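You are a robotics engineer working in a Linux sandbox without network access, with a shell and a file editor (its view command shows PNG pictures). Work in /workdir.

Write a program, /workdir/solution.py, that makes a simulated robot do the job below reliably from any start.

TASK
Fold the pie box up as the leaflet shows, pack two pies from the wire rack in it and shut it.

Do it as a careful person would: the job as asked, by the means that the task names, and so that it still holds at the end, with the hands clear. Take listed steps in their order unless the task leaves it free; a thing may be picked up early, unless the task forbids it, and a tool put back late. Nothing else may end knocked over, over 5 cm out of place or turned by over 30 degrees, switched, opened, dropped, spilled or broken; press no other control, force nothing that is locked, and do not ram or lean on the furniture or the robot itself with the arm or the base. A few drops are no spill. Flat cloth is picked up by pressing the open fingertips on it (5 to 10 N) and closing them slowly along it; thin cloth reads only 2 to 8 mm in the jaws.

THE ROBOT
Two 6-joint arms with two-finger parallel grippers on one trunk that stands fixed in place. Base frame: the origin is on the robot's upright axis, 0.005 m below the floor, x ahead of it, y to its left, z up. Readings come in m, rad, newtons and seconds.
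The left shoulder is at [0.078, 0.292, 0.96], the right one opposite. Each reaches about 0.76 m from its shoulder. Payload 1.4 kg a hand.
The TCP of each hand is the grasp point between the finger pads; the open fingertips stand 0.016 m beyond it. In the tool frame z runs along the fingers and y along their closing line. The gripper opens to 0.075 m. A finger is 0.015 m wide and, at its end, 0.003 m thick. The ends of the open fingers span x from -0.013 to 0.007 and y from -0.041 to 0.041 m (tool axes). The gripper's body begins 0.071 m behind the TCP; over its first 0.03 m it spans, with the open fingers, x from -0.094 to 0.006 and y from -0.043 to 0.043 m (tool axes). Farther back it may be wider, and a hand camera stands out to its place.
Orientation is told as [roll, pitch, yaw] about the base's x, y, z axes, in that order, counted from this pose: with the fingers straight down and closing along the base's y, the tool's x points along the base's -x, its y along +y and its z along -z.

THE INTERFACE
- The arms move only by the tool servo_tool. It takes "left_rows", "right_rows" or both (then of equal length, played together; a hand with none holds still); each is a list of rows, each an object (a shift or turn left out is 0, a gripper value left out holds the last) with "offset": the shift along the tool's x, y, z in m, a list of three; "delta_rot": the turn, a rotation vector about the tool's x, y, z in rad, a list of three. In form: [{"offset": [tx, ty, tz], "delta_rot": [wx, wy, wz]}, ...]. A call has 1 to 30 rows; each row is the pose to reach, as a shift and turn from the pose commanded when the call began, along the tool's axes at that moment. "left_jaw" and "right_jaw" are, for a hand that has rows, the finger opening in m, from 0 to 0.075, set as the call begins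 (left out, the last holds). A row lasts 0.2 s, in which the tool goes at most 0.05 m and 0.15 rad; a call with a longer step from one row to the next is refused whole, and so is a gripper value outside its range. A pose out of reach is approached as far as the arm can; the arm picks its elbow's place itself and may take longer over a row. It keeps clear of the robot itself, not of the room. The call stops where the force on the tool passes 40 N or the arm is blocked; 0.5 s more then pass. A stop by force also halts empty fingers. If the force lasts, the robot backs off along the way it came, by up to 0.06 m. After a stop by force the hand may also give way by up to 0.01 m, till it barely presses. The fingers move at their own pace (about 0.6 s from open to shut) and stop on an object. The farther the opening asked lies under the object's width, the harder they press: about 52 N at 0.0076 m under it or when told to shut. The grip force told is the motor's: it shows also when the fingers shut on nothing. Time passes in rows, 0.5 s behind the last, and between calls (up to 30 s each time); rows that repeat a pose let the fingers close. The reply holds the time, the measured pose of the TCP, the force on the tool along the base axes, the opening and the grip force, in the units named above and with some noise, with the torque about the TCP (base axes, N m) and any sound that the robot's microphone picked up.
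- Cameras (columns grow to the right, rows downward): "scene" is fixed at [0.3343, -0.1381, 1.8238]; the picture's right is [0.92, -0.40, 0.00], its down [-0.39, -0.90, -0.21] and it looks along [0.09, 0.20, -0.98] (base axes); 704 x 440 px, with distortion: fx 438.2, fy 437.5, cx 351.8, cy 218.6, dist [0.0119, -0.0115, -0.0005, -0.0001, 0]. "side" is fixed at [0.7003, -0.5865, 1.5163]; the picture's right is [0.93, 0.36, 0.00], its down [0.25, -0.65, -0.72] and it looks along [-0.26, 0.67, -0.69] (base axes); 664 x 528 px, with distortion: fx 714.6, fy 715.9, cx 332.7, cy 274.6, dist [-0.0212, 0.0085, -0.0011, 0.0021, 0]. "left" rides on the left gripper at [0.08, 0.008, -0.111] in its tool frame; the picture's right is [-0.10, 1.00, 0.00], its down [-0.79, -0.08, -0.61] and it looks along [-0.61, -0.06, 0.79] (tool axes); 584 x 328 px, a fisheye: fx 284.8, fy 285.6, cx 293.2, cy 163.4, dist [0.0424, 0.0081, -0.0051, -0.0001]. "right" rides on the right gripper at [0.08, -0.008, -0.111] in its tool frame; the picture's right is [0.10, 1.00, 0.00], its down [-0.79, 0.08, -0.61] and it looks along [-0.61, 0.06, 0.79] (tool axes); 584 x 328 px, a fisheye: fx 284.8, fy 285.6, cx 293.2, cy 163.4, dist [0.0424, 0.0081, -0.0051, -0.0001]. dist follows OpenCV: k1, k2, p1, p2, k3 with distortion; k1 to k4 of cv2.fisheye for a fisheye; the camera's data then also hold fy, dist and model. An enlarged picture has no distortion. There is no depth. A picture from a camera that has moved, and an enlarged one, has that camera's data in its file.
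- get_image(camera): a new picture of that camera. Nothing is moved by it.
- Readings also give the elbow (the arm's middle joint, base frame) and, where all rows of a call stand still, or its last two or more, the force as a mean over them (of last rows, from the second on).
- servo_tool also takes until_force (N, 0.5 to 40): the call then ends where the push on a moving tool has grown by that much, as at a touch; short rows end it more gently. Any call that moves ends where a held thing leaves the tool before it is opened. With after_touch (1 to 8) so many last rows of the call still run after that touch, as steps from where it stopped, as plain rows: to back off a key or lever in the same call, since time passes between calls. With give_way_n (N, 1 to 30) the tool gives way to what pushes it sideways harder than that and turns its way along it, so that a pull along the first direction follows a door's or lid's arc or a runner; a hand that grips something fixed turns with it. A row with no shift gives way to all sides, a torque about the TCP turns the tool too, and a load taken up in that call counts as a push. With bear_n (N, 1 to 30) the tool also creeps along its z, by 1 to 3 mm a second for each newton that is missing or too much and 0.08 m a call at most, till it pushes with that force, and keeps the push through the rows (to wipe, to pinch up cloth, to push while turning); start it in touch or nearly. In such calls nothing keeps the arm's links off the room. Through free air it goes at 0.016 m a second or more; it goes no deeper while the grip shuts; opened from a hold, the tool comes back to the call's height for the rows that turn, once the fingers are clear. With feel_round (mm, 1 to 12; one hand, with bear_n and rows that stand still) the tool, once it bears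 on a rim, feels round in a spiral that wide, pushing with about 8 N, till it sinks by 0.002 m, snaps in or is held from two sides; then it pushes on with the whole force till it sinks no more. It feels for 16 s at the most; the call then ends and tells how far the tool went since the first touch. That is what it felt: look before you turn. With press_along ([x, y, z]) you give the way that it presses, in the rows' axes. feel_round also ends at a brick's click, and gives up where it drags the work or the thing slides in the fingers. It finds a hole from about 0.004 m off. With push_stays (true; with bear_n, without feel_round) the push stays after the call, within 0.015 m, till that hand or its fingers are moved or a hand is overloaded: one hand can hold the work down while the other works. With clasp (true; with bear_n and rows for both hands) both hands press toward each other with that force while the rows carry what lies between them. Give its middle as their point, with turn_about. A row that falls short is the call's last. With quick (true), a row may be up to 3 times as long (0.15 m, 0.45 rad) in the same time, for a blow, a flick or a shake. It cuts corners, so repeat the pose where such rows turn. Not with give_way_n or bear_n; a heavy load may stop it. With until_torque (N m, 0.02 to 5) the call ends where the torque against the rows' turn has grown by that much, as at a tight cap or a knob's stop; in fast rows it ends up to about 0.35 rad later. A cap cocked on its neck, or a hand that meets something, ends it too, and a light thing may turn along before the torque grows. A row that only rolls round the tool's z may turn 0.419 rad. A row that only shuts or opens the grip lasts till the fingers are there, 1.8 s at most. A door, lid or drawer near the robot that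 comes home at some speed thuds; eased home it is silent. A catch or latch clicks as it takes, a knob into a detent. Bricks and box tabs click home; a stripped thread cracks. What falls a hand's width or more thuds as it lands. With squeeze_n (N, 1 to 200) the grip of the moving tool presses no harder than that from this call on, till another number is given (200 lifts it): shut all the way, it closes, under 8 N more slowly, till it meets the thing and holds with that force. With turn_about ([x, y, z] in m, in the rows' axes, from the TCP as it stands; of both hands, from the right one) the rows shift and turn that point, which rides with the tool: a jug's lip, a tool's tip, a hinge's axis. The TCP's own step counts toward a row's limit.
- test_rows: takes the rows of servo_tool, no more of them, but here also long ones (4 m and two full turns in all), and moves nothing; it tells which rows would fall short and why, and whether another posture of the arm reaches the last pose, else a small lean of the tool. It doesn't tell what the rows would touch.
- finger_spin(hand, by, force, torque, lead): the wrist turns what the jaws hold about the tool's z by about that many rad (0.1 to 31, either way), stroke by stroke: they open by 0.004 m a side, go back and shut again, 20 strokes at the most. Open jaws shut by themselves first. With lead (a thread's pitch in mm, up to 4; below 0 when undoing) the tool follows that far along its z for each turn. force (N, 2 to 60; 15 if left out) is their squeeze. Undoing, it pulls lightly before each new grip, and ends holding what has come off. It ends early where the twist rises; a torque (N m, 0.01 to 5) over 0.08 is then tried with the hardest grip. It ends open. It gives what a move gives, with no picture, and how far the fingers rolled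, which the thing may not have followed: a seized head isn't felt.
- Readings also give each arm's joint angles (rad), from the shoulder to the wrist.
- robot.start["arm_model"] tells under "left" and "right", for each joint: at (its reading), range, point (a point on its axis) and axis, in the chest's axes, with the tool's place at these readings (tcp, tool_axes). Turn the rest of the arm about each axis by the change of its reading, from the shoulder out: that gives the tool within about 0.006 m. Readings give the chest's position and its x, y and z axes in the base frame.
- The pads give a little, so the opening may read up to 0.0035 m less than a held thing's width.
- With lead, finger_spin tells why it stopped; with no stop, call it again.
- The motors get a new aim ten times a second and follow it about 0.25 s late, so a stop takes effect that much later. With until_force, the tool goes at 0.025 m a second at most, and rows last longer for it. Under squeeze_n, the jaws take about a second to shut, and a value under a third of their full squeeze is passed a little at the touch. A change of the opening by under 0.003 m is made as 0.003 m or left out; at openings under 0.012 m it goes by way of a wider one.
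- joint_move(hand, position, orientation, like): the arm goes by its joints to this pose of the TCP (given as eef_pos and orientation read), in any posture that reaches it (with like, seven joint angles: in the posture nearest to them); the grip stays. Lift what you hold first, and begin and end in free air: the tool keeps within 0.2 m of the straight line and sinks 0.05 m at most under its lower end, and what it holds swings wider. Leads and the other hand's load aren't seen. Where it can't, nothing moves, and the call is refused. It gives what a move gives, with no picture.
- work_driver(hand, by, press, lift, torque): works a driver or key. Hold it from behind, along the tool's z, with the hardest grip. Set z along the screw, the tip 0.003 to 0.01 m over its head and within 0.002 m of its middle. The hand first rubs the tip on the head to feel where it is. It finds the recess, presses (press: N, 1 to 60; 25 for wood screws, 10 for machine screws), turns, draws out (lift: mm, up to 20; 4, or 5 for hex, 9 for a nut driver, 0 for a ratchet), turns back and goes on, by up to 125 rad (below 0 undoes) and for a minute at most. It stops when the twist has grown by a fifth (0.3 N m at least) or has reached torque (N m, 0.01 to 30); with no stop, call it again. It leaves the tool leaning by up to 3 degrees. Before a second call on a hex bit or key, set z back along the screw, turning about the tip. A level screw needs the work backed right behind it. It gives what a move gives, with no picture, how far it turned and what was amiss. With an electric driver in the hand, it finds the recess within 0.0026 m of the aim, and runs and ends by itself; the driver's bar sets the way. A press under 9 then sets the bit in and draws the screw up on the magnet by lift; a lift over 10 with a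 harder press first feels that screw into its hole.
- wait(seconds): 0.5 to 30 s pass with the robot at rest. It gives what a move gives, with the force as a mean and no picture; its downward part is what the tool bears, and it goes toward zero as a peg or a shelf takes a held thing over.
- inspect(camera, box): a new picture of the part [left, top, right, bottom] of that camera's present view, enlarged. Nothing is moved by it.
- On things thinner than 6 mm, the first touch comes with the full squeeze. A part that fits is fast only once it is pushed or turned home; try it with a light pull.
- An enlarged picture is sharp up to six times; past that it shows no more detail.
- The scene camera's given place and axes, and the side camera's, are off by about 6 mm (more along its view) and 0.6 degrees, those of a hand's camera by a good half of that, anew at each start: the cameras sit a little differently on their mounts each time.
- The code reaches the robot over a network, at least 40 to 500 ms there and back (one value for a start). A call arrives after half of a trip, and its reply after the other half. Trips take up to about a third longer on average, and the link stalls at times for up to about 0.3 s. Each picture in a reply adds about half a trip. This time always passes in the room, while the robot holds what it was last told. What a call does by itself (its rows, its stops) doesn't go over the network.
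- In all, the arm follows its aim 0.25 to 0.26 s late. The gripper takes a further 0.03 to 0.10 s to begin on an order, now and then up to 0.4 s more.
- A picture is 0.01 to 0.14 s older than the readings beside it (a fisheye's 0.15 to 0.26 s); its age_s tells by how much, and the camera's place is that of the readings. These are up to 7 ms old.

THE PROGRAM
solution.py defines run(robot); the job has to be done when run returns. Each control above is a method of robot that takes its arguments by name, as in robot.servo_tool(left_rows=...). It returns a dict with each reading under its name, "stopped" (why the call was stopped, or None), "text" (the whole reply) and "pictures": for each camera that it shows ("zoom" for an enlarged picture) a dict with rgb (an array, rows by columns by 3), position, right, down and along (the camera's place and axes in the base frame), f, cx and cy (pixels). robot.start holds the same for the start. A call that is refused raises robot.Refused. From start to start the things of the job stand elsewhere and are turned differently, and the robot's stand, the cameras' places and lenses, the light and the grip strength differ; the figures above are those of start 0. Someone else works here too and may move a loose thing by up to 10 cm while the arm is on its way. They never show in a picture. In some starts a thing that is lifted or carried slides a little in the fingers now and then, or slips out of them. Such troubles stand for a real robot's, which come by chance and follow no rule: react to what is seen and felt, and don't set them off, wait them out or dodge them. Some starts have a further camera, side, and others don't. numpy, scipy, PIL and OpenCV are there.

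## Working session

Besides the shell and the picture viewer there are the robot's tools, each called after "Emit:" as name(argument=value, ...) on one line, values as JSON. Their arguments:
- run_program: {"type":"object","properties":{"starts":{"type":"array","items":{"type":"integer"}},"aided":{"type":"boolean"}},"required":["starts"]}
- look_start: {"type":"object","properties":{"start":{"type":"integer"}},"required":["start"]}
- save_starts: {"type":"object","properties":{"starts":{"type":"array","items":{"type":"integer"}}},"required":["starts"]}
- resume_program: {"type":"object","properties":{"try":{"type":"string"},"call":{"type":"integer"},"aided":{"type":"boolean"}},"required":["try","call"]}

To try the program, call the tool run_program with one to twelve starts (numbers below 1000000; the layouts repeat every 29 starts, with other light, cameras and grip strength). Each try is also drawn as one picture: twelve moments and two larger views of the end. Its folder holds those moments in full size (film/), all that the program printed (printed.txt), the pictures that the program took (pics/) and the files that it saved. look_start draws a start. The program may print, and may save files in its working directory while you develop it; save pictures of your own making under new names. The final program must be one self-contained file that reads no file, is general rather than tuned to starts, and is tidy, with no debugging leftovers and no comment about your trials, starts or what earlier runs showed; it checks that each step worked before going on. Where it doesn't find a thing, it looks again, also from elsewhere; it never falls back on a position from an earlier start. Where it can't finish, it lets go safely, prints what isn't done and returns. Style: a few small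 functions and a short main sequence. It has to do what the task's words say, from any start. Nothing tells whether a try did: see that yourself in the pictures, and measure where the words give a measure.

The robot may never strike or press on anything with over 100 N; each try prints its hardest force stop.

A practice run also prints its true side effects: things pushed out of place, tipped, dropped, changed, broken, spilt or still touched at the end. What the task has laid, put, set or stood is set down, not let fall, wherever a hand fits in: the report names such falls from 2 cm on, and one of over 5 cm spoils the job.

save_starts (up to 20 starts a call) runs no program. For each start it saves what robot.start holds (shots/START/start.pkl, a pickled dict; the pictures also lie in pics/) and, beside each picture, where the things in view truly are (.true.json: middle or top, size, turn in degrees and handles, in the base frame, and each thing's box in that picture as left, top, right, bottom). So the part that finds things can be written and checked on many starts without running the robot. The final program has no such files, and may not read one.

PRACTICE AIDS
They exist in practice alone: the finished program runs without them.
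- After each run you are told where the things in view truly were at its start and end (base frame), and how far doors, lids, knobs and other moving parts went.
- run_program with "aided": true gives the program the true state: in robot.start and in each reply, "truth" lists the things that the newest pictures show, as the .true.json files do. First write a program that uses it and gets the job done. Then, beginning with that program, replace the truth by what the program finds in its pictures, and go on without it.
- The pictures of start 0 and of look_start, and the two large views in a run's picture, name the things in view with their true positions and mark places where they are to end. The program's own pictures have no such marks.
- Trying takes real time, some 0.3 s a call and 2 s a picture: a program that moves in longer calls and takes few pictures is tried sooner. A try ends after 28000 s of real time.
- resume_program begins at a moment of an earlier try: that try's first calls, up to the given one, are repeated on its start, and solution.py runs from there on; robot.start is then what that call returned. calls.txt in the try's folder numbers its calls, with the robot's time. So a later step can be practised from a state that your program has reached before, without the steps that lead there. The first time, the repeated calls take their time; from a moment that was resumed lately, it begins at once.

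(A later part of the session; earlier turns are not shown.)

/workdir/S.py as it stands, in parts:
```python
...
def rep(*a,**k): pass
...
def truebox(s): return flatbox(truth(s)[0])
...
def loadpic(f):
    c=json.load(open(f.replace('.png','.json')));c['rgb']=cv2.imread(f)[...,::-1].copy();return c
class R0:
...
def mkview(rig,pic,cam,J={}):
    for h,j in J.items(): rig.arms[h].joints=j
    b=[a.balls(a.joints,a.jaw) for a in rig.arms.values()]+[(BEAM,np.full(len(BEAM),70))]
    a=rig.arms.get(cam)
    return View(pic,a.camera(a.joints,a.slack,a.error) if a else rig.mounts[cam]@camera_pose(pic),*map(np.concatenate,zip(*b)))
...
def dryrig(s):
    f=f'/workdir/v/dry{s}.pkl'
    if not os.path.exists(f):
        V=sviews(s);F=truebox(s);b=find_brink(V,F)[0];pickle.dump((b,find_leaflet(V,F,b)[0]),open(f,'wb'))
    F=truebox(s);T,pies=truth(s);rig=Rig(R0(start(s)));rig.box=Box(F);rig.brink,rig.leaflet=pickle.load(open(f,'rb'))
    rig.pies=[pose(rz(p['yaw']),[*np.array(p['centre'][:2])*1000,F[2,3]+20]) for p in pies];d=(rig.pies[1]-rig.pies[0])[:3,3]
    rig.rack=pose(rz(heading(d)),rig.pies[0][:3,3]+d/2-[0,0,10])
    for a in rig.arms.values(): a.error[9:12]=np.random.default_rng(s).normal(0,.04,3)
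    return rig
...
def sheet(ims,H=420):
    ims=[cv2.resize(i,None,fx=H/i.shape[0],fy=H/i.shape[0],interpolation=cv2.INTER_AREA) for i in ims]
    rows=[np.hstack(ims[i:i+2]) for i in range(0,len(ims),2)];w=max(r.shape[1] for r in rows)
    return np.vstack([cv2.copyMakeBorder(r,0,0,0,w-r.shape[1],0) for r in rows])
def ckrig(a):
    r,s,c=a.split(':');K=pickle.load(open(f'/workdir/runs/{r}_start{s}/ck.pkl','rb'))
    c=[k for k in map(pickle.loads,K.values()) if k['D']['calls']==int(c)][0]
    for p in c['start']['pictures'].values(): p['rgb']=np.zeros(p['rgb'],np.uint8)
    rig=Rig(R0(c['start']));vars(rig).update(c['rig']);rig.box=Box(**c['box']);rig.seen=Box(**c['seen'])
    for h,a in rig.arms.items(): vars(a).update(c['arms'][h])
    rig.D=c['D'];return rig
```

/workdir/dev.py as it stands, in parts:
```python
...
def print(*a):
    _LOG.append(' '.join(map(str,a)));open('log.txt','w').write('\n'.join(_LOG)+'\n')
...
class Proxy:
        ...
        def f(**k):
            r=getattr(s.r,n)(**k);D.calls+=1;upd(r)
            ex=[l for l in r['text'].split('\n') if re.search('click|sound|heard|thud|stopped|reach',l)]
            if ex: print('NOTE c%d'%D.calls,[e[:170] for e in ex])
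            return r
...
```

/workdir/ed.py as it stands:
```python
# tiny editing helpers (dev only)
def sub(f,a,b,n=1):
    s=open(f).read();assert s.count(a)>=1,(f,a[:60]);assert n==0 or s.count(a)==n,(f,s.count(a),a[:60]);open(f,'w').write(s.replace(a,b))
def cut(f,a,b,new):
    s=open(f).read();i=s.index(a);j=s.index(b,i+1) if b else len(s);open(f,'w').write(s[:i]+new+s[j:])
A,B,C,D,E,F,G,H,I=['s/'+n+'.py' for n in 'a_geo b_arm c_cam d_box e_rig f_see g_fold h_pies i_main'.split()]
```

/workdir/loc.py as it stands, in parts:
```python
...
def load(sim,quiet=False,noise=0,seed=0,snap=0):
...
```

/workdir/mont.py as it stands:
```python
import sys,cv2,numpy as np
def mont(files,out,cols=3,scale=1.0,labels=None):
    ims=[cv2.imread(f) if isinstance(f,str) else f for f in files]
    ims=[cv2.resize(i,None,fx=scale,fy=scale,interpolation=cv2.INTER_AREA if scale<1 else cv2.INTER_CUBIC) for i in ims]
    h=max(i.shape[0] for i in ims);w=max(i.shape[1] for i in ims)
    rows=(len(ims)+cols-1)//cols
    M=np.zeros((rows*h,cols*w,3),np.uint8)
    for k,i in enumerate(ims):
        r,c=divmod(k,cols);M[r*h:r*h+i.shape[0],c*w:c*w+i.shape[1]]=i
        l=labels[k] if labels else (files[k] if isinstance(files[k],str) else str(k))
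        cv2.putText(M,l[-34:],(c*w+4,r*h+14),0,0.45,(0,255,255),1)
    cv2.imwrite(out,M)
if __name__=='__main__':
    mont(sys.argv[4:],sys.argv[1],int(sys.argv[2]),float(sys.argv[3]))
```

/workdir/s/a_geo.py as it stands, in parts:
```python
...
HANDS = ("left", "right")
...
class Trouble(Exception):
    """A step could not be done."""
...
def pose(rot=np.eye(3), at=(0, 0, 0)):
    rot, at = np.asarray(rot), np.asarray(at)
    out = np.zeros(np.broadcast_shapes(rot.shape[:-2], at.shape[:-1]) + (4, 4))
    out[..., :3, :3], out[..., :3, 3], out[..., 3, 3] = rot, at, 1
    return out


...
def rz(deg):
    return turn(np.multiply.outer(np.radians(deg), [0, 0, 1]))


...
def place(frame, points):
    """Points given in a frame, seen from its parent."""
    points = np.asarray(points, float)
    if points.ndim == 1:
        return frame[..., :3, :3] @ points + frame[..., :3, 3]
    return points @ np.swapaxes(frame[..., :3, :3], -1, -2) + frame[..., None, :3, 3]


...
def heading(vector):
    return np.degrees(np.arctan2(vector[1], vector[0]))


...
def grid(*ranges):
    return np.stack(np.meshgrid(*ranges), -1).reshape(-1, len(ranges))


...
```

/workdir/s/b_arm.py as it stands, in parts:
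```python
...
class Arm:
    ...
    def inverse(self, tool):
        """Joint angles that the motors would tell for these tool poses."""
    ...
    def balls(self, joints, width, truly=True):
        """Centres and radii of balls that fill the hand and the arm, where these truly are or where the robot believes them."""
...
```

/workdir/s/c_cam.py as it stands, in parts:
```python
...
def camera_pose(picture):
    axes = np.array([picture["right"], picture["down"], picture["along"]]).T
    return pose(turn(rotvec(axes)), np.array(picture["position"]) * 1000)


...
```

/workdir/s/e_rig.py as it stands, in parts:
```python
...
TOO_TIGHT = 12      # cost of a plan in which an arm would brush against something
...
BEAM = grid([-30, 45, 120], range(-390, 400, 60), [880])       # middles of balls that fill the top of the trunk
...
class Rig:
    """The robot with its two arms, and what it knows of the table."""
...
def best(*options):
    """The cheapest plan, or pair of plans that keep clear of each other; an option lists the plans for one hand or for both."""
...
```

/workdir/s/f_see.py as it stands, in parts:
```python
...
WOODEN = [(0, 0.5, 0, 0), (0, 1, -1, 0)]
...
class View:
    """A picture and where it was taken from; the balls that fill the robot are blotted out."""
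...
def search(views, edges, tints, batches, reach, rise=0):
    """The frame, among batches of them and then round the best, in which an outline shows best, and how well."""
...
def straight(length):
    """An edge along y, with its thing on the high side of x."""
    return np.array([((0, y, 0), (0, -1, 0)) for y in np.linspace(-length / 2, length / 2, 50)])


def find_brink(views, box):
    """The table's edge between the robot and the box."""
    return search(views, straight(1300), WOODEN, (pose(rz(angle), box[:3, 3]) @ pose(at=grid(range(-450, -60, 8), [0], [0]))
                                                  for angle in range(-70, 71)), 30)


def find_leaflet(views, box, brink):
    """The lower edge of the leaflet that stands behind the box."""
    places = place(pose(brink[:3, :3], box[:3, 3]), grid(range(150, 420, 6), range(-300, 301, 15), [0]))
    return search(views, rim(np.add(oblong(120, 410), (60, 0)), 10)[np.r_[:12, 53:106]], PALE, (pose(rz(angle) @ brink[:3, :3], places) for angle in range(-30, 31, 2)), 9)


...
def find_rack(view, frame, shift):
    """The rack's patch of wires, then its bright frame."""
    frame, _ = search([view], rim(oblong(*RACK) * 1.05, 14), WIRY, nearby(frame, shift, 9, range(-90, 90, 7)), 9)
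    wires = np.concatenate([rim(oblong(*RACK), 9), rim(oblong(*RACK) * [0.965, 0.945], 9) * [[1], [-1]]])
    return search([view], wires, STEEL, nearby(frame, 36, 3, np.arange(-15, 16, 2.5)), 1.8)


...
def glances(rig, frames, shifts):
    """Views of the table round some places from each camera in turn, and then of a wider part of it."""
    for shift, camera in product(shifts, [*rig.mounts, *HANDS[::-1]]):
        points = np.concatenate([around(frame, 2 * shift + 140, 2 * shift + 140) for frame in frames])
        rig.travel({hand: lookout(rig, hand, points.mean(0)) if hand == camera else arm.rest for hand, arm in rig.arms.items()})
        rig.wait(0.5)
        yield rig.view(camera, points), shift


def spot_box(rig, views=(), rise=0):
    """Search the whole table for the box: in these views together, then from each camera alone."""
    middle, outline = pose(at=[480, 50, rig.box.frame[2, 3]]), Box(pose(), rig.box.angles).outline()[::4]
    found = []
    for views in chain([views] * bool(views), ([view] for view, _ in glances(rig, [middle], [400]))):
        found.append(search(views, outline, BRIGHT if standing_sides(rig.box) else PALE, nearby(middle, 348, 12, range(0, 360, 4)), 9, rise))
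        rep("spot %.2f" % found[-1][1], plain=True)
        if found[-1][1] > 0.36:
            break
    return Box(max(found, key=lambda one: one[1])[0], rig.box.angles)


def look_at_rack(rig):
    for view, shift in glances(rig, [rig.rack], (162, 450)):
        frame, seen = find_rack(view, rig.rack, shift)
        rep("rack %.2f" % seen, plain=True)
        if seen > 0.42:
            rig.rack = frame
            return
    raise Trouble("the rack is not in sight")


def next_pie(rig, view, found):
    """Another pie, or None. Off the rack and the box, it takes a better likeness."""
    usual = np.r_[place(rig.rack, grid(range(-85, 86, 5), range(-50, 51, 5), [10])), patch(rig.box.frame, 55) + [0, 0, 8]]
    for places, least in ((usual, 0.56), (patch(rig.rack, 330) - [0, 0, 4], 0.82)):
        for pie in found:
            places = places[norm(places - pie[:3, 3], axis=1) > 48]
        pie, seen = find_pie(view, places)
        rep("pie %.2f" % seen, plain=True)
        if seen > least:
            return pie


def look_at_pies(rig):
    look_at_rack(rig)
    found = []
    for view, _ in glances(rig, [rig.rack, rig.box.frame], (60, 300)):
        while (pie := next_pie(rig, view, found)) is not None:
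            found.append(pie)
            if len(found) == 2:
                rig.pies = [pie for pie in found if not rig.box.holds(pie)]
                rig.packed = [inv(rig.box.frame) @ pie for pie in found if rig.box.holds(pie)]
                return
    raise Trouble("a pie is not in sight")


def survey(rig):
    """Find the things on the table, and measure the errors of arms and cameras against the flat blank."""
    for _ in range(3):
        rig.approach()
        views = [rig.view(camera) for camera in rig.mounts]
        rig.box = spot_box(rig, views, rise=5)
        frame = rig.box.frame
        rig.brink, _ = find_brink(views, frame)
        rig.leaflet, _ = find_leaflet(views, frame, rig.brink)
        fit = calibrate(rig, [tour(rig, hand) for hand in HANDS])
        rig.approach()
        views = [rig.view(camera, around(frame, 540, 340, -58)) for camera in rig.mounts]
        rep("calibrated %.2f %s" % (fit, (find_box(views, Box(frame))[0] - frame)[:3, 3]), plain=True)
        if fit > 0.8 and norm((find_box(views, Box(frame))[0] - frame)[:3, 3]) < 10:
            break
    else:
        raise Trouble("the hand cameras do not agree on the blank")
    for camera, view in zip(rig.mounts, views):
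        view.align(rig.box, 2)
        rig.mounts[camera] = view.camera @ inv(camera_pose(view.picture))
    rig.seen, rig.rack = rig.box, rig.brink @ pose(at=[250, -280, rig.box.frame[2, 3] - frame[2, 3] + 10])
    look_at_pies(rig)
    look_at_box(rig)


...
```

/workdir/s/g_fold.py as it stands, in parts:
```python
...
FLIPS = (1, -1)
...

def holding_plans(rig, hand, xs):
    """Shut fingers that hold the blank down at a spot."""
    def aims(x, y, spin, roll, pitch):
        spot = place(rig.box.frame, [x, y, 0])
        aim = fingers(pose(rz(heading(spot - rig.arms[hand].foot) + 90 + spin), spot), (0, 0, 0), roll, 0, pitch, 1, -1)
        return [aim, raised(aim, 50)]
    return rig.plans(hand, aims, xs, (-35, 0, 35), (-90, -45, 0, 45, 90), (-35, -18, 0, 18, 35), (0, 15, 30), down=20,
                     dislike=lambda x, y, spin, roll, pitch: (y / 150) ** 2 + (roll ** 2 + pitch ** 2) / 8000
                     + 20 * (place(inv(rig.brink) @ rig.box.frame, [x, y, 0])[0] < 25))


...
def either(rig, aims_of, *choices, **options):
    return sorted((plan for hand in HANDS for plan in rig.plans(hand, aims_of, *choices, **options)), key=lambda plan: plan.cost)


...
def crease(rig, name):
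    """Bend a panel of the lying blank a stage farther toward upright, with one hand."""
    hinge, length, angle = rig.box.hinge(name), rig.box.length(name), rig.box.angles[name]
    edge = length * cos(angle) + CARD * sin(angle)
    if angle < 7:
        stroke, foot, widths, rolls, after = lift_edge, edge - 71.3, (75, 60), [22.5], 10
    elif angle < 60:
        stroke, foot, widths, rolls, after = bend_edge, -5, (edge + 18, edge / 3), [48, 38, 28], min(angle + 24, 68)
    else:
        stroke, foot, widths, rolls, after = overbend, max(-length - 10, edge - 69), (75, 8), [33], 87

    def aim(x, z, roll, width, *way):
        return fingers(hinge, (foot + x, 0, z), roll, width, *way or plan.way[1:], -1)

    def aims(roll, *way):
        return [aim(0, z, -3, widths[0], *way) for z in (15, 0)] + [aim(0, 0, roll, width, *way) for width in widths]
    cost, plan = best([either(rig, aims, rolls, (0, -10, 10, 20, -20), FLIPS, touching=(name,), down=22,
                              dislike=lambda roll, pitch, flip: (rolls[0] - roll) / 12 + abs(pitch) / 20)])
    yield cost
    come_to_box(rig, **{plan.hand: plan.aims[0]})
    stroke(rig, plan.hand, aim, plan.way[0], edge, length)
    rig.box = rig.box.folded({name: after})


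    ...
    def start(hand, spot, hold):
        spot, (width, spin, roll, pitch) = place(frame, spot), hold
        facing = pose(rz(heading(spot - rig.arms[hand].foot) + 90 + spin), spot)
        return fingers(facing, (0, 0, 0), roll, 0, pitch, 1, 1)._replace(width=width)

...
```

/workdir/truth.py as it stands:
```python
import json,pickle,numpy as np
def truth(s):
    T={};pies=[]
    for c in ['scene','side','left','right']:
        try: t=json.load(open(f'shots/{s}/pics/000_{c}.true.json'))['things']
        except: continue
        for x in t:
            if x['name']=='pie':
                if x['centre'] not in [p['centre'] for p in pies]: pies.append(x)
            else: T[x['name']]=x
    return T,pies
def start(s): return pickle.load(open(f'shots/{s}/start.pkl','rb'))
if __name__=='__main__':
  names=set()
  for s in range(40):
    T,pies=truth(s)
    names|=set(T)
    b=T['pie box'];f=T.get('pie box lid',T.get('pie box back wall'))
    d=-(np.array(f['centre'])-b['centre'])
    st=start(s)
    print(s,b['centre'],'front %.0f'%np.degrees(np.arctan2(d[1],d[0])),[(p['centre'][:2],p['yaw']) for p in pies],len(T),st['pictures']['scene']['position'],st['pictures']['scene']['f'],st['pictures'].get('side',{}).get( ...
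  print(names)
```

```bash
cd /workdir && ls runs/078_start28/pics | grep png | sort -n | tail -11 | tr '\n' ' '; cat > x.py <<'E'
from S import *
d='runs/078_start28/pics/'
fs=sorted(glob.glob(d+'*.png'),key=lambda f:int(f.split('/')[-1].split('_')[0]))
cv2.imwrite('v/p.jpg',sheet([cv2.imread(f) for f in(fs[-8],fs[-4])],400))
E
python3 x.py; sed -n '1,/^def patch/p' s/f_see.py; sed -n '/^def look_at_box/,$p' s/f_see.py
```

```text
164_zoom.png 165_zoom.png 170_zoom.png 174_zoom.png 179_right.png 183_left.png 188_zoom.png 192_zoom.png 197_right.png 201_left.png 205_zoom.png # ---------------------------------------------------------------- seeing

Marks = namedtuple("Marks", "index spots normals")      # edge points, where they show, and the way across the edge there
Sighting = namedtuple("Sighting", "votes clarity box")      # support by all pictures, and its mean in the first
# What tells a thing from its surroundings: mixes of the logarithms of red, green and blue, and of thin grey lines.
PALE = [(0, 0, 1, 0), (-1, 0, 1, 0)]
BRIGHT = PALE[:1]
WOODEN = [(0, 0.5, 0, 0), (0, 1, -1, 0)]
BAKED = [(0.35, 0.45, -0.42, 0)]
WIRY, STEEL = [(0, 0, 0, 1.5)], [(-1, 0, 1, 0)]
PIE, RACK = (50, 94), (189, 122)


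def adjust(misfit, spread):
    """The values, of about this spread, that make the misfits least; gross misfits count little."""
    def costs(values):
        errors = misfit(values * spread)
        return np.r_[errors / (1 + errors ** 2) ** 0.35, values]
    return least_squares(costs, np.zeros(len(spread)), ftol=1e-4, max_nfev=30).x * spread


class View:
    """A picture and where it was taken from; the balls that fill the robot are blotted out."""

    def __init__(self, picture, camera, centres, radii):
        self.picture, self.camera = picture, camera
        shade = np.log(cv2.GaussianBlur(picture["rgb"].astype(np.float32), (0, 0), 0.7) + 8)
        brush = np.ones([int(picture["f"] / 220) * 2 + 1] * 2)
        self.shade = np.dstack([shade, cv2.dilate(cv2.morphologyEx(shade[..., 2] - shade[..., 0], cv2.MORPH_TOPHAT, brush), brush)])
        for centre, radius in zip(place(inv(camera), centres), radii):
            if centre[2] > 0.3 * norm(centre) and norm(centre) > 1.5 * radius:
                cv2.circle(self.shade, np.int32(pixels(picture, centre)), int(picture["f"] * radius / norm(centre)), (np.nan,) * 4, -1)

    def eye(self):
        return self.camera[:3, 3]

    def spots(self, points):
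        return pixels(self.picture, place(inv(self.camera), points))

    def across(self, edges):
        """Where edge points show, and the step of a millimetre out of their faces, in pixels."""
        spots = self.spots(edges[..., 0, :])
        along = unit(self.spots(edges[..., 0, :] + edges[..., 1, :]) - spots)
        scale = self.picture["f"] / norm(edges[..., 0, :] - self.eye(), axis=-1, keepdims=True)
        return spots, along[..., ::-1] * [-1, 1] * scale

    def contrast(self, edges, tints, reach):
        """For each of a batch of outlines, the share of it where both tints are stronger inside than outside."""
        spots, out = self.across(edges)
        step = (sample(self.shade, spots - reach * out) - sample(self.shade, spots + reach * out)) @ np.transpose(tints)
        return np.nan_to_num(np.clip(step.min(-1) / 0.2, 0, 1), nan=0.15).mean(-1)

    def support(self, edges):
        """For each edge point, how much the picture speaks for or against an edge of pale card there."""
        spots, out = self.across(edges)
        step = (sample(self.shade, spots - 2.2 * unit(out)) - sample(self.shade, spots + 2.2 * unit(out))) @ np.transpose(PALE)
        return np.nan_to_num(np.clip((step / [0.3, 0.18]).max(-1), 0, 1) - 0.2)

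    def marks(self, box, reach):
        """The sharpest drop in blue within so many pixels of each edge point that shows."""
        edges = box.edges()
        index = np.flatnonzero(box.shown(self.eye()))
        spots, out = self.across(edges[index])
        normals, ways = unit(out), np.arange(-reach - 1.5, reach + 1.6, 0.25)
        blue = sample(self.shade, spots[:, None] + normals[:, None] * ways[:, None])[..., 2]
        drop = np.nan_to_num(np.exp(blue[:, :-8]) - np.exp(blue[:, 8:])) / np.exp(blue.max(1, keepdims=True))
        peak = drop.argmax(1)
        good = (drop.max(1) > 0.07) & (peak > 0) & (peak < drop.shape[1] - 1)
        return Marks(index[good], (spots + normals * ways[peak + 4, None])[good], normals[good])

    def misfit(self, marks, edges, camera):
        """By how many pixels the edge points would miss their marks from there."""
        return ((pixels(self.picture, place(inv(camera), edges[marks.index, 0])) - marks.spots) * marks.normals).sum(-1)

    def align(self, box, swing):
        """Correct the camera's place, which may be turned by so many degrees, by how it shows the flat blank."""
        edges = box.edges()
        turns = pose(turn(np.radians(grid(*[np.linspace(-swing, swing, count) for count in (27, 27, 5)]))))
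        self.camera = self.camera @ turns[self.contrast(moved(self.camera @ inv(self.camera @ turns) @ box.frame, box.outline()[::3]), PALE, 6).argmax()]
        for reach in (12, 7, 4, 2):
            marks = self.marks(box, reach)
            self.camera = self.camera @ nudge(adjust(lambda twist: self.misfit(marks, edges, self.camera @ nudge(twist)) * 3 / reach,
                                                     np.repeat([10, 0.03], 3)))


def search(views, edges, tints, batches, reach, rise=0):
    """The frame, among batches of them and then round the best, in which an outline shows best, and how well."""
    def scores(frames):
        return np.mean([view.contrast(moved(frames, edges), tints, reach) for view in views], 0)
    frames = np.array([batch[scores(batch).argmax()] for batch in batches])
    for step in (reach / 2, reach / 4, reach / 6):
        frame, reach = frames[scores(frames).argmax()], max(2 * step, 1.5)
        steps = grid(*[range(-3, 4)] * 3, range(-rise, rise + 1)) * step
        frames = pose(turn(steps[:, :1] * [0, 0, 1 / norm(edges[:, 0], axis=1).max()]) @ frame[:3, :3], frame[:3, 3] + steps[:, 1:])
    return frames[scores(frames).argmax()], scores(frames).max()


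def oblong(length, width):
    return np.multiply([(-1, -1), (1, -1), (1, 1), (-1, 1)], (length / 2, width / 2))


def straight(length):
    """An edge along y, with its thing on the high side of x."""
    return np.array([((0, y, 0), (0, -1, 0)) for y in np.linspace(-length / 2, length / 2, 50)])


def find_brink(views, box):
    """The table's edge between the robot and the box."""
    return search(views, straight(1300), WOODEN, (pose(rz(angle), box[:3, 3]) @ pose(at=grid(range(-450, -60, 8), [0], [0]))
                                                  for angle in range(-70, 71)), 30)


def find_leaflet(views, box, brink):
    """The lower edge of the leaflet that stands behind the box."""
    places = place(pose(brink[:3, :3], box[:3, 3]), grid(range(150, 420, 6), range(-300, 301, 15), [0]))
    return search(views, rim(np.add(oblong(120, 410), (60, 0)), 10)[np.r_[:12, 53:106]], PALE, (pose(rz(angle) @ brink[:3, :3], places) for angle in range(-30, 31, 2)), 9)


def patch(frame, shift, step=5):
def look_at_box(rig):
    """Find the box again after a step: as expected, unless the pictures fit its state before the step clearly better."""
    for _ in range(4):
        before, views = rig.box.frame, box_views(rig)
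        old, found = Box(before, rig.seen.angles), find_folds(views, rig.box, rig.loose)
        if norm((old.edges() - rig.box.edges())[:, 0], axis=1).mean() > 8:
            found = max(found._replace(votes=found.votes + 10), find_folds(views, old, rig.loose))
        box, seen = found.box, found.clarity > 0.22
        rep("look", box=box, seen=found.clarity)
        rig.box = box if seen else spot_box(rig)
        if seen and norm((box.frame - before)[:3, 3]) < 30:
            rig.seen = box
            return
    raise Trouble("the box can't be made out")


def come_to_box(rig, **aims):
    """Bring the hands to these aims and make sure that the box still lies where it was seen."""
    rig.approach(**aims)
    views = [rig.view(camera, surroundings(rig.box, 90)) for camera in ("scene", list(aims)[-1])]
    (frame, seen), (_, here) = find_box(views, rig.box), find_box(views, rig.box, 0)
    rep("check %.2f %.2f %.0f" % (here, seen, norm((frame - rig.box.frame)[:3, 3])), plain=True)
    if seen > here + 0.12:
        raise Trouble("the box has been moved")
```

View /workdir/v/p.jpg

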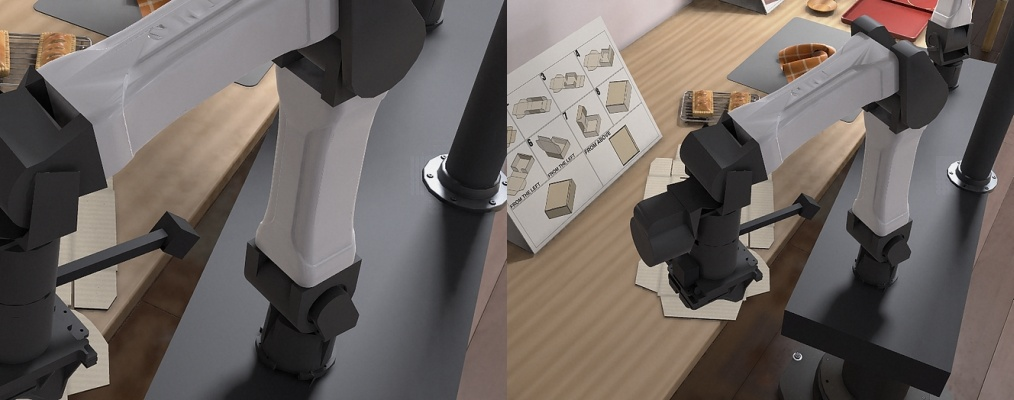

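```bash
cd /workdir && cat > x.py <<'E'
from S import *
from multiprocessing import Pool
def one(s):
    V=[];st=start(s);rig=Rig(R0(st));b=[a.balls(a.joints,a.jaw) for a in rig.arms.values()]+[(BEAM,np.full(len(BEAM),70))];c,r=map(np.concatenate,zip(*b))
    V=[View(st['pictures'][k],camera_pose(st['pictures'][k]),c,r) for k in('scene','side') if k in st['pictures']]
    F=truebox(s);T,P=truth(s);rk=np.mean([p['centre'] for p in P],0)*1000;o=f'{s}:'
    for W in(V,V[:1]):
        b,sc=find_brink(W,F);l,ls=find_leaflet(W,F,b);x=place(inv(b),[F[:3,3],rk,l[:3,3]]);t=' h%.0f %.2f box%.0f rack%.0f,%.0f lf%.0f,%.0f,%.0f %.2f'%(heading(b[:,0]),sc,x[0,0],*x[1,:2],*x[2,:2],heading((inv(b)@l)[:,0]),ls)
        if W is V: o+=t;b0,l0=b,l
        elif norm((b-b0)[:3,3])>12 or abs(heading((inv(b0)@b)[:,0]))>2 or norm((l-l0)[:3,3])>25: o+=' || scene'+t
    return o
for r in Pool(2).imap(one,range(40)): print(r)
E
python3 x.py
```

```text
0: h40 0.35 box242 rack131,-263 lf421,36,4 0.74 || scene h39 0.43 box240 rack131,-165 lf419,135,5 0.77
1: h-5 0.22 box200 rack302,-326 lf484,-104,-0 0.61 || scene h-6 0.21 box211 rack318,-374 lf495,-117,0 0.60
2: h55 0.20 box301 rack275,-334 lf454,-71,-3 0.48 || scene h55 0.29 box302 rack275,-248 lf468,11,-3 0.72
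3: h-0 0.35 box178 rack140,-251 lf373,-56,2 0.71 || scene h-0 0.18 box190 rack152,-214 lf387,-7,3 0.71
4: h-2 0.43 box234 rack171,-234 lf459,86,-2 0.74 || scene h-2 0.54 box233 rack171,-278 lf459,43,-2 0.70
5: h44 0.27 box185 rack159,-290 lf413,6,3 0.49
6: h33 0.43 box267 rack218,-213 lf467,101,4 0.77 || scene h33 0.56 box263 rack214,-242 lf461,77,4 0.73
7: h41 0.37 box195 rack149,-237 lf453,64,12 0.74 || scene h41 0.57 box189 rack146,-222 lf447,80,12 0.69
8: h8 0.31 box246 rack296,-370 lf456,50,-0 0.42 || scene h7 0.24 box237 rack290,-312 lf448,101,1 0.79
9: h-4 0.26 box192 rack318,-285 lf399,90,4 0.43 || scene h-4 0.39 box189 rack315,-372 lf412,-8,4 0.82
10: h45 0.39 box252 rack130,-203 lf474,105,4 0.40 || scene h46 0.43 box259 rack131,-229 lf481,76,-1 0.35
11: h-3 0.26 box180 rack193,-410 lf396,-120,-1 0.72 || scene h-3 0.34 box178 rack194,-381 lf395,-90,-1 0.81
12: h2 0.33 box127 rack165,-280 lf429,-66,-9 0.43
13: h40 0.24 box209 rack273,-296 lf435,61,-12 0.57 || scene h39 0.39 box206 rack275,-223 lf430,123,-11 0.67
14: h14 0.40 box250 rack149,-273 lf412,-59,-7 0.37 || scene h13 0.50 box247 rack147,-228 lf401,-42,-7 0.71
15: h-9 0.43 box155 rack263,-263 lf436,112,-13 0.38 || scene h-9 0.63 box151 rack261,-285 lf431,93,-12 0.70
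16: h47 0.48 box194 rack271,-257 lf448,90,7 0.74
17: h7 0.37 box230 rack325,-313 lf390,48,11 0.67 || scene h1 0.17 box201 rack331,-313 lf354,53,16 0.52
18: h40 0.31 box238 rack157,-363 lf427,-42,5 0.44
19: h35 0.20 box136 rack105,-250 lf483,96,-3 0.48 || scene h37 0.25 box142 rack101,-249 lf489,82,-5 0.82
20: h8 0.37 box214 rack111,-345 lf424,-76,-3 0.65 || scene h7 0.58 box213 rack111,-315 lf424,-68,-3 0.63
21: h39 0.25 box372 rack346,-262 lf579,-17,-9 0.44 || scene h32 0.26 box180 rack198,-369 lf399,-92,-2 0.81
22: h3 0.32 box241 rack155,-273 lf468,-12,8 0.42
23: h-12 0.34 box169 rack218,-323 lf439,-123,1 0.39 || scene h-12 0.61 box168 rack217,-351 lf411,-169,0 0.68
24: h53 0.22 box195 rack170,-306 lf410,111,-2 0.64 || scene h53 0.26 box198 rack171,-264 lf412,153,-2 0.52
25: h56 0.37 box279 rack167,-150 lf446,73,6 0.56
26: h44 0.26 box153 rack184,-311 lf393,56,8 0.45
27: h57 0.40 box178 rack336,-178 lf454,166,-4 0.47 || scene h57 0.40 box173 rack334,-178 lf481,170,7 0.33
28: h-13 0.17 box233 rack401,-263 lf435,90,7 0.44 || scene h-10 0.21 box205 rack359,-262 lf383,85,6 0.44
29: h38 0.39 box243 rack136,-151 lf420,160,6 0.57 || scene h38 0.42 box243 rack137,-199 lf423,119,5 0.79
30: h-6 0.25 box194 rack300,-286 lf474,-90,1 0.35 || scene h-10 0.20 box226 rack356,-268 lf514,-23,4 0.51
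31: h55 0.33 box289 rack265,-312 lf449,-31,-2 0.44
32: h1 0.33 box174 rack132,-157 lf383,35,1 0.46 || scene h0 0.38 box169 rack129,-174 lf377,20,2 0.81
33: h-3 0.35 box243 rack183,-250 lf463,91,-1 0.72 || scene h-3 0.56 box243 rack182,-246 lf461,60,-2 0.73
34: h43 0.34 box181 rack157,-259 lf405,31,3 0.66
35: h32 0.35 box276 rack232,-288 lf453,40,5 0.41 || scene h33 0.46 box280 rack233,-261 lf459,58,4 0.77
36: h40 0.23 box197 rack158,-233 lf451,78,13 0.48 || scene h41 0.21 box212 rack166,-290 lf464,3,9 0.39
37: h10 0.27 box241 rack278,-299 lf472,119,0 0.43 || scene h8 0.37 box221 rack269,-360 lf449,40,1 0.70
38: h-3 0.31 box208 rack330,-348 lf420,21,4 0.50
39: h45 0.40 box263 rack138,-228 lf470,100,4 0.55
```

```bash
cd /workdir && cat >> S.py <<'E'
def firstrig(r):
    K=pickle.load(open(f'/workdir/runs/{r.replace(":","_start")}/ck.pkl','rb'));return ckrig(r+':%d'%pickle.loads(K[min(K)])['D']['calls'])
def survey_views(r):
    rig=firstrig(r);fs=sorted(glob.glob(f'/workdir/runs/{r.replace(":","_start")}/pics/*.png'),key=lambda f:int(f.split('/')[-1].split('_')[0]));fs=[f for f in fs if '/000_' not in f]
    V=[]
    for f in fs:
        cam=f.split('_')[-1][:-4]
        if cam=='zoom': break
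        p=loadpic(f);J={h:a.rest for h,a in rig.arms.items()}
        if cam in HANDS: a=rig.arms[cam];a.jaw=0;J[cam]=a.inverse(camera_pose(p)@inv(a.lens))
        V.append(mkview(rig,p,cam,J))
    return rig,V[:-32],V[-32:]
E
cat > x.py <<'E'
from S import *
from multiprocessing import Pool
def one(r):
    rig,V,T=survey_views(r);F=rig.box.frame;o=r
    f=lambda b:' | h%.1f box%.0f'%(heading(b[:,0]),place(inv(b),F[:3,3])[0])
    o+=f(rig.brink);t=time.time()
    for W in(T[::2],T[1::2]):
        b,sc=find_brink(W,F);o+=f(b)+' %.2f'%sc
    B=pose(b[:3,:3],F[:3,3]);g=lambda l:' lf%.0f,%.0f,%.0f'%(*place(inv(B),l[:3,3])[:2],heading((inv(b)@l)[:,0]))
    o+=' rack %.0f %.0f'%(place(inv(b),rig.rack[:3,3])[0],place(inv(B),rig.rack[:3,3])[1])+g(rig.leaflet)
    l,sc=find_leaflet(V+T[::3],F,b);o+=g(l)+' %.2f'%sc
    return o+' t%.0f'%(time.time()-t)
for r in Pool(2).imap(one,[f'078:{s}' for s in(2,4,9,16,17,19,20,22,23,25,27)]+[f'075:{s}' for s in(0,7,8,10,11,14,18)]): print(r,flush=True)
E
python3 x.py
```

```text
078:2 | h55.0 box302 | h4.9 box423 0.18 | h3.7 box436 0.16 rack 661 -211 lf135,94,48 lf273,-172,13 0.21 t22
078:4 | h-1.7 box225 | h-33.0 box235 0.16 | h-29.9 box216 0.14 rack 271 -238 lf158,181,26 lf164,178,26 0.46 t21
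078:9 | h-3.9 box184 | h-39.5 box277 0.15 | h-5.6 box217 0.16 rack 353 -311 lf228,66,6 lf207,67,7 0.41 t27
078:16 | h47.2 box196 | h-2.4 box402 0.19 | h-4.4 box398 0.18 rack 651 -102 lf89,246,58 lf298,30,28 0.14 t25
078:17 | h7.3 box237 | h8.2 box227 0.22 | h-20.0 box256 0.15 rack 481 -226 lf108,115,38 lf154,81,36 0.34 t22
078:19 | h34.0 box113 | h-10.3 box301 0.16 | h0.7 box213 0.17 rack 335 -233 lf261,267,30 lf245,257,31 0.37 t22
078:20 | h7.3 box209 | h-15.4 box221 0.14 | h-37.0 box347 0.16 rack 476 -274 lf173,136,42 lf208,84,36 0.20 t24
078:22 | h3.0 box235 | h-22.7 box275 0.16 | h-23.1 box196 0.14 rack 237 -282 lf208,70,34 lf205,86,34 0.46 t21
078:23 | h-11.8 box160 | h-57.9 box318 0.16 | h-51.7 box325 0.15 rack 580 -227 lf287,40,40 lf242,128,36 0.20 t24
078:25 | h56.4 box274 | h12.6 box425 0.16 | h55.8 box273 0.20 rack 161 -233 lf166,-29,7 lf167,2,6 0.45 t23
078:27 | h56.7 box170 | h8.4 box360 0.16 | h24.3 box239 0.16 rack 506 -119 lf196,219,31 lf183,221,31 0.39 t22
075:0 | h39.2 box241 | h2.4 box387 0.18 | h1.7 box384 0.19 rack 442 -255 lf98,152,42 lf158,85,36 0.20 t24
075:7 | h41.4 box195 | h39.9 box184 0.22 | h40.3 box187 0.20 rack 142 -291 lf256,21,12 lf258,32,12 0.42 t21
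075:8 | h7.9 box251 | h-31.9 box299 0.15 | h-26.9 box259 0.15 rack 502 -263 lf127,164,36 lf153,155,35 0.42 t21
075:10 | h45.5 box250 | h-0.2 box262 0.19 | h-3.3 box294 0.18 rack 433 -286 lf127,193,53 lf267,319,-33 0.18 t23
075:11 | h-3.1 box185 | h-34.6 box181 0.15 | h-3.1 box184 0.19 rack 198 -370 lf210,-77,-1 lf210,-78,-2 0.43 t22
075:14 | h13.3 box247 | h14.0 box235 0.22 | h14.0 box234 0.21 rack 133 -230 lf150,-40,-8 lf167,-19,-8 0.42 t24
075:18 | h39.8 box244 | h38.7 box220 0.24 | h-2.0 box333 0.19 rack 494 -297 lf133,102,48 lf239,300,-36 0.17 t25
```

```bash
cd /workdir && cat > e1.py <<'E'
from ed import *
cut(F,'def find_brink','def find_leaflet','''def find_brink(views, box):
    """The table's edge between the robot and the box."""
    lines = (pose(rz(angle), box[:3, 3]) @ pose(at=grid(range(-340, -80, 8), [0], [0])) for angle in range(-70, 71))
    brink, _ = search(views, straight(1300), WOODEN, lines, 30)
    return brink @ pose(at=place(inv(brink), box[:3, 3]) * [0, 1, 0])


''')
sub(F,'rig.brink, _ = find_brink','rig.brink = find_brink')
cut(F,'def look_at_rack','def next_pie','''def look_at_rack(rig):
    """Look where the rack should be, then all over the table, then closely at what looked most like it."""
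    likeliest = 0
    for shift in (180, 450, 90):
        middle = rig.rack
        for view in glances(rig, [middle], [shift]):
            frame, seen = find_rack(view, middle, shift)
            rep("rack %.2f" % seen, plain=True)
            if seen > likeliest:
                likeliest, rig.rack = seen, frame
            if seen > 0.42:
                return
    raise Trouble("the rack is not in sight")


''')
sub(F,'yield rig.view(camera, points), shift','yield rig.view(camera, points)')
sub(F,'([view] for view, _ in glances','([view] for view in glances')
sub(F,'for view, _ in glances(rig, [rig.rack, rig.box.frame]','for view in glances(rig, [rig.rack, rig.box.frame]')
sub(F,'pose(at=[250, -280,','pose(at=[235, -280,')
sub(G,'''def holding_plans(rig''','''def unsupported(rig, spot):
    """The cost of pressing on card at a spot: past the table's edge, that would tip the box off."""
    return TOO_TIGHT * np.exp((12 - place(inv(rig.brink), spot)[0]) / 8)


def holding_plans(rig''')
sub(G,'+ 20 * (place(inv(rig.brink) @ rig.box.frame, [x, y, 0])[0] < 25))','+ unsupported(rig, place(rig.box.frame, [x, y, 0])))')
sub(G,'''    cost, plan = best([either(rig, aims, rolls, (0, -10, 10, 20, -20), FLIPS, touching=(name,), down=22,
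                              dislike=lambda roll, pitch, flip: (rolls[0] - roll) / 12 + abs(pitch) / 20)])
''','''
    def dislike(roll, pitch, flip):
        return (rolls[0] - roll) / 12 + abs(pitch) / 20 + unsupported(rig, place(hinge, [foot, 0, 0]))
    cost, plan = best([either(rig, aims, rolls, (0, -10, 10, 20, -20), FLIPS, touching=(name,), down=22, dislike=dislike)])
''')
sub('S.py','b=find_brink(V,F)[0]','b=find_brink(V,F)')
E
python3 e1.py; for r in 078:4 078:17 078:20 078:9 078:22 078:25 075:0 075:7 075:8 075:10 075:11 075:14 075:18; do f=runs/${r%:*}_start${r#*:}/log.txt; echo -n "$r: "; grep -E '^released' $f | tail -1 | cut -d' ' -f2-3 | tr '\n' ' '; grep -B2 -A2 '^pressed' $f | sed 's/ c[0-9]* \[[-0-9 ]*\] -\?[0-9]*\/[0-9]* |/ /; s/^force left right\(.*\)|e.*|e/\1|e/; s/ w[0-9]* P/P/; s/err([-0-9]* [-0-9]* [-0-9]*/(/' | tr '\n' ';' | cut -c1-330; grep END $f | grep -oE '(BW|LID|FL)[0-9]+' | tr '\n' ' '; echo; done
```

```text
078:4: (15, -1) force  |e[1 -2 0]P[1 0 -1] |e[-6 0 13] w70 P[-2 3 -12];force  |e[1 0 0]P[2 0 -2] |e[-7 1 18] w70 P[-3 4 -13];pressed  |e[-7 1 18]P[-3 4 -13];up  |e[0 -2 -1]P[0 0 0];look 0.58 ( LW90>84 FL93>78 RW90>98) ;
BW87 LID84 FL93 
078:17: (15, -1) force  |e[0 -2 -1]P[2 0 -2] |e[-8 2 14] w69 P[0 3 -13];force  |e[2 1 1]P[2 0 -2] |e[-9 2 18] w69 P[0 4 -14];pressed  |e[-9 2 18]P[0 4 -14];up  |e[2 1 1]P[-1 0 0];look 0.50 ( LID84>95 LW90>82) ;
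BW87 LID84 FL92 
078:20: (30, -1) force  |e[0 1 0]P[1 0 -1] |e[-5 5 13] w70 P[1 5 -11];force  |e[-1 -1 -1]P[1 0 0] |e[-6 12 18] w70 P[-1 5 -11];pressed  |e[-6 12 19]P[-1 5 -11];up  |e[2 -1 1]P[-1 0 0];look 0.55 ( LW90>72 FL92>96 RW89>80) ;
BW87 LID86 FL92 
078:9: (0, -1) force  |e[0 1 1]P[2 -1 -2] |e[-7 0 15] w70 P[0 1 -14];force  |e[0 -1 0]P[1 -1 -1] |e[-8 1 20] w70 P[-1 1 -15];pressed  |e[-8 1 20]P[-1 1 -15];up  |e[-1 -2 0]P[1 0 -1];look 0.54 ( FL92>97 RW89>81) ;--;force  |e[0 -1 -1]P[1 0 -1] |e[-1 -2 1] w70 P[0 0 0];force  |e[0 -1 0]P[1 0 -1] |e[-1 -2 4] w70 P[0 0 -1];pressed  |e[-1 -2 4]P[0 
BW88 LID93 FL86 
078:22: (15, -1) force  |e[1 0 1]P[0 1 1] |e[3 -3 -4] w70 P[1 0 2];force  |e[1 0 1]P[-1 1 1] |e[2 0 1] w70 P[0 0 2];pressed  |e[2 0 1]P[0 0 2];up  |e[1 -1 0]P[0 0 0];look 0.59 ( LW91>84) ;
BW89 LID94 FL86 
078:25: (15, -1) force  |e[1 0 0]P[2 1 -1] |e[1 1 -2] w70 P[1 0 3];force  |e[1 0 0]P[2 1 -1] |e[0 1 1] w70 P[1 0 3];pressed  |e[0 1 1]P[1 0 3];up  |e[-1 0 0]P[1 1 -1];look 0.48 ( FL85>71) ;
BW88 LID95 FL85 
075:0: (0, -1) force FL97 |e[0 0 0]P[1 0 -1] |e[-3 -1 5] w70 P[-1 3 -9];force FL99 |e[0 -1 0]P[1 0 0] |e[-4 0 9] w70 P[-2 3 -10];pressed  |e[-4 0 9]P[-2 3 -10];up FL93 |e[0 0 1]P[1 1 -1];look 0.43 ( LB89>84 BW87>93 LID82>78 FL93>107) ;--;force  |e[0 0 0]P[-2 0 2] |e[-2 -1 9] w70 P[-2 0 -11];force  |e[0 0 0]P[-1 1 1] |e[-3 0 13] w70 P[-3 0 -12]
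BW88 LID93 FL86 
075:7: (15, -1) force LID93 FL87 |e[1 1 -1]P[2 -2 -2] |e[-2 -2 -3] w70 P[1 -1 -1];force  |e[1 1 -1]P[1 -1 -1] |e[-2 -2 2] w70 P[1 0 -2];pressed  |e[-2 -2 2]P[1 0 -2];up  |e[2 -3 -2]P[-1 1 1];look 0.47 ( LB90>84 FL86>72 LW89>84) ;
BW88 LID93 FL86 
075:8: (0, -1) force  |e[1 -1 0]P[2 0 -1] |e[-2 0 13] w70 P[-1 1 -13];force  |e[1 -1 0]P[3 0 -2] |e[-3 0 18] w70 P[-2 1 -14];pressed  |e[-3 0 18]P[-2 1 -14];up  |e[0 -2 -1]P[0 0 0];look 0.49 ( LW89>81) ;
LID85 FL92 BW87 
075:10: (0, -1) force  |e[0 1 0]P[2 1 -1] |e[-10 2 15] w69 P[0 1 -13];force  |e[0 -1 -1]P[2 1 -1] |e[-13 3 20] w69 P[0 2 -14];pressed  |e[-13 3 20]P[0 2 -14];up  |e[1 0 2]P[1 0 -1];look 0.45 ( RB89>77 LW90>82 FL93>100) ;--;force  |e[1 0 1]P[-3 0 1] |e[0 5 3] w70 P[0 1 0];force LID94 FL85 |e[1 0 1]P[-2 0 1] |e[-1 5 2] w70 P[0 0 0];pressed  |e[-1
BW88 LID94 FL85 
075:11: (0, -1) force  |e[0 -1 0]P[2 0 -1] |e[-8 1 15] w70 P[0 2 -13];force  |e[0 -1 0]P[1 0 -1] |e[-12 1 19] w70 P[0 2 -14];pressed  |e[-12 2 20]P[0 2 -15];up  |e[2 -1 -2]P[-1 0 0];look 0.36 () ;--;force  |e[1 -1 -1]P[1 -1 -2] |e[-1 -1 0] w70 P[0 0 -1];force  |e[1 -1 0]P[1 -1 -2] |e[-1 -2 2] w70 P[0 1 -1];pressed  |e[-1 -2 2]P[0 1 -1];up  |e[2
BW88 LID94 FL86 
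075:14: (15, -1) force  |e[1 0 1]P[1 0 -1] |e[1 -3 -5] w70 P[2 0 5];force  |e[1 1 1]P[1 0 -1] |e[0 2 2] w70 P[1 0 4];pressed  |e[0 2 3]P[1 0 4];up  |e[1 -1 -1]P[0 0 0];look 0.54 ( FL85>90) ;
BW88 LID95 FL85 
075:18: (0, -1) force  |e[-1 -2 0]P[1 -1 -1] |e[2 -5 -3] w70 P[2 0 4];force  |e[-1 -2 0]P[1 -1 -1] |e[2 -5 1] w70 P[1 1 3];pressed  |e[2 -5 1]P[1 1 3];up  |e[1 -1 1]P[1 0 -1];look 0.40 ( FL85>71 LW91>82) ;
BW88 LID94 FL85 
```

```bash
cd /workdir && cat > x.py <<'E'
import cv2,numpy as np
I=[]
for r in('078_start20','078_start17','075_start8','078_start25'):
    im=cv2.imread(f'runs/{r}/snaps.jpg');I.append(im[:316,-400:])
cv2.imwrite('v/p.jpg',np.hstack(I))
E
python3 x.py; for r in 078:20 075:0 075:7; do f=runs/${r%:*}_start${r#*:}/log.txt; grep -m1 -B10 '^pressed' $f | sed 's/^force left right c[0-9]* \(.*\)|e.*|e/\1|e/' | tr '\n' ';'; echo; done
```

```text
force c1140 [4 0 0] -0/0 | |e[-1 -1 -1] w71 P[4 0 0] |e[-1 2 3] w40 P[-2 -1 -1];force c1141 [3 -1 0] -1/0 | |e[-1 -1 -1] w71 P[5 0 0] |e[-1 0 4] w40 P[-3 0 -2];force c1142 [3 -1 0] -0/0 |LID76 FL100 |e[-1 -1 -1] w71 P[5 0 0] |e[0 0 2] w40 P[-3 1 -3];force c1143 [3 -1 0] -0/0 |FL97 |e[-1 -1 -1] w71 P[5 0 0] |e[0 1 4] w40 P[-3 2 -4];force c1144 [4 0 0] -1/0 |LID82 FL93 |e[-1 -1 -1] w71 P[6 0 0] |e[2 1 1] w40 P[-3 2 -4];force c1145 [4 0 0] -1/0 |LID85 |e[-1 -1 -1] w71 P[6 0 0] |e[1 -1 -2] w40 P[-2 1 -3];force c1148 [12 4 2] 0/2 | |e[4 4 1] w71 P[1 -1 0] |e[-11 4 6] w70 P[3 1 -4];force c1151 [16 4 10] 1/8 | |e[1 -1 1] w71 P[1 0 -1] |e[-5 3 8] w70 P[4 2 -9];force c1154 [17 4 10] 0/8 | |e[0 1 0] w71 P[1 0 -1] |e[-5 5 13] w70 P[1 5 -11];force c1157 [18 11 0] 1/0 | |e[-1 -1 -1] w71 P[1 0 0] |e[-6 12 18] w70 P[-1 5 -11];pressed c1158 [18 12 0] 1/0 | |e[-6 12 19] w70 P[-1 5 -11];
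force c1049 [2 -2 0] -1/0 | |e[-1 0 -1] w71 P[6 2 -2] |e[-1 0 3] w40 P[-3 0 -1];force c1050 [2 -2 0] -2/0 |LID75 FL101 |e[-1 0 -1] w71 P[7 2 -2] |e[0 0 0] w40 P[-3 0 -1];force c1051 [2 -2 0] -2/0 | |e[-1 0 -1] w71 P[7 2 -1] |e[0 0 2] w40 P[-2 0 -2];force c1052 [2 -2 0] -2/0 |LID78 FL95 |e[-1 0 -1] w71 P[7 2 -1] |e[1 0 2] w40 P[-3 0 -2];force c1053 [2 -2 0] -2/0 |BW86 LID81 |e[0 0 -1] w71 P[7 2 -1] |e[0 1 2] w40 P[-3 1 -3];force c1054 [2 -2 0] -2/0 |LID84 FL93 |e[0 0 0] w71 P[8 2 -1] |e[0 0 -1] w40 P[-2 0 -2];force c1057 [28 -2 0] -5/0 | |e[3 0 1] w71 P[1 1 -1] |e[-1 -3 1] w70 P[2 0 -1];force c1058 [29 -3 0] -5/0 | |e[1 1 1] w71 P[1 1 -2] |e[-1 -3 5] w70 P[1 1 -3];force c1061 [29 -2 0] -5/0 |FL97 |e[0 0 0] w71 P[1 0 -1] |e[-3 -1 5] w70 P[-1 3 -9];force c1064 [29 -2 0] -4/0 |FL99 |e[0 -1 0] w71 P[1 0 0] |e[-4 0 9] w70 P[-2 3 -10];pressed c1065 [29 -2 0] -4/0 | |e[-4 0 9] w70 P[-2 3 -10];
force c1008 [3 -1 0] -1/0 |LID66 |e[0 0 1] w71 P[4 -2 -2] |e[0 1 4] w40 P[-3 1 -3];force c1009 [3 -1 0] -1/0 |LID70 FL103 |e[0 0 0] w71 P[4 -2 -2] |e[1 0 2] w40 P[-3 1 -3];force c1010 [3 -1 0] -1/0 |LID76 FL99 |e[0 0 0] w71 P[4 -2 -3] |e[2 1 -1] w40 P[-3 0 -3];force c1011 [3 -1 0] -1/0 |LID78 FL96 |e[0 0 0] w71 P[5 -2 -3] |e[1 0 -1] w40 P[-3 1 -3];force c1012 [3 -1 0] -1/0 | |e[0 0 0] w71 P[5 -2 -3] |e[1 0 1] w40 P[-3 1 -3];force c1013 [3 -1 0] -1/0 |LID83 FL93 |e[0 0 0] w71 P[5 -1 -3] |e[0 0 -2] w40 P[-2 0 -2];force c1015 [5 -1 0] -1/0 |RB89 BW87 |e[1 1 0] w71 P[5 -2 -3] |e[-5 1 3] w70 P[0 0 -3];force c1016 [6 -1 0] -1/0 |LID90 FL89 |e[1 2 0] w71 P[4 -2 -3] |e[-2 -1 -4] w70 P[1 0 -2];force c1017 [6 -1 0] -1/0 |LID93 FL87 |e[1 1 -1] w71 P[2 -2 -2] |e[-2 -2 -3] w70 P[1 -1 -1];force c1018 [6 -1 0] -1/0 | |e[1 1 -1] w71 P[1 -1 -1] |e[-2 -2 2] w70 P[1 0 -2];pressed c1019 [6 -1 0] -1/0 | |e[-2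 -2 2] w70 P[1 0 -2];
```

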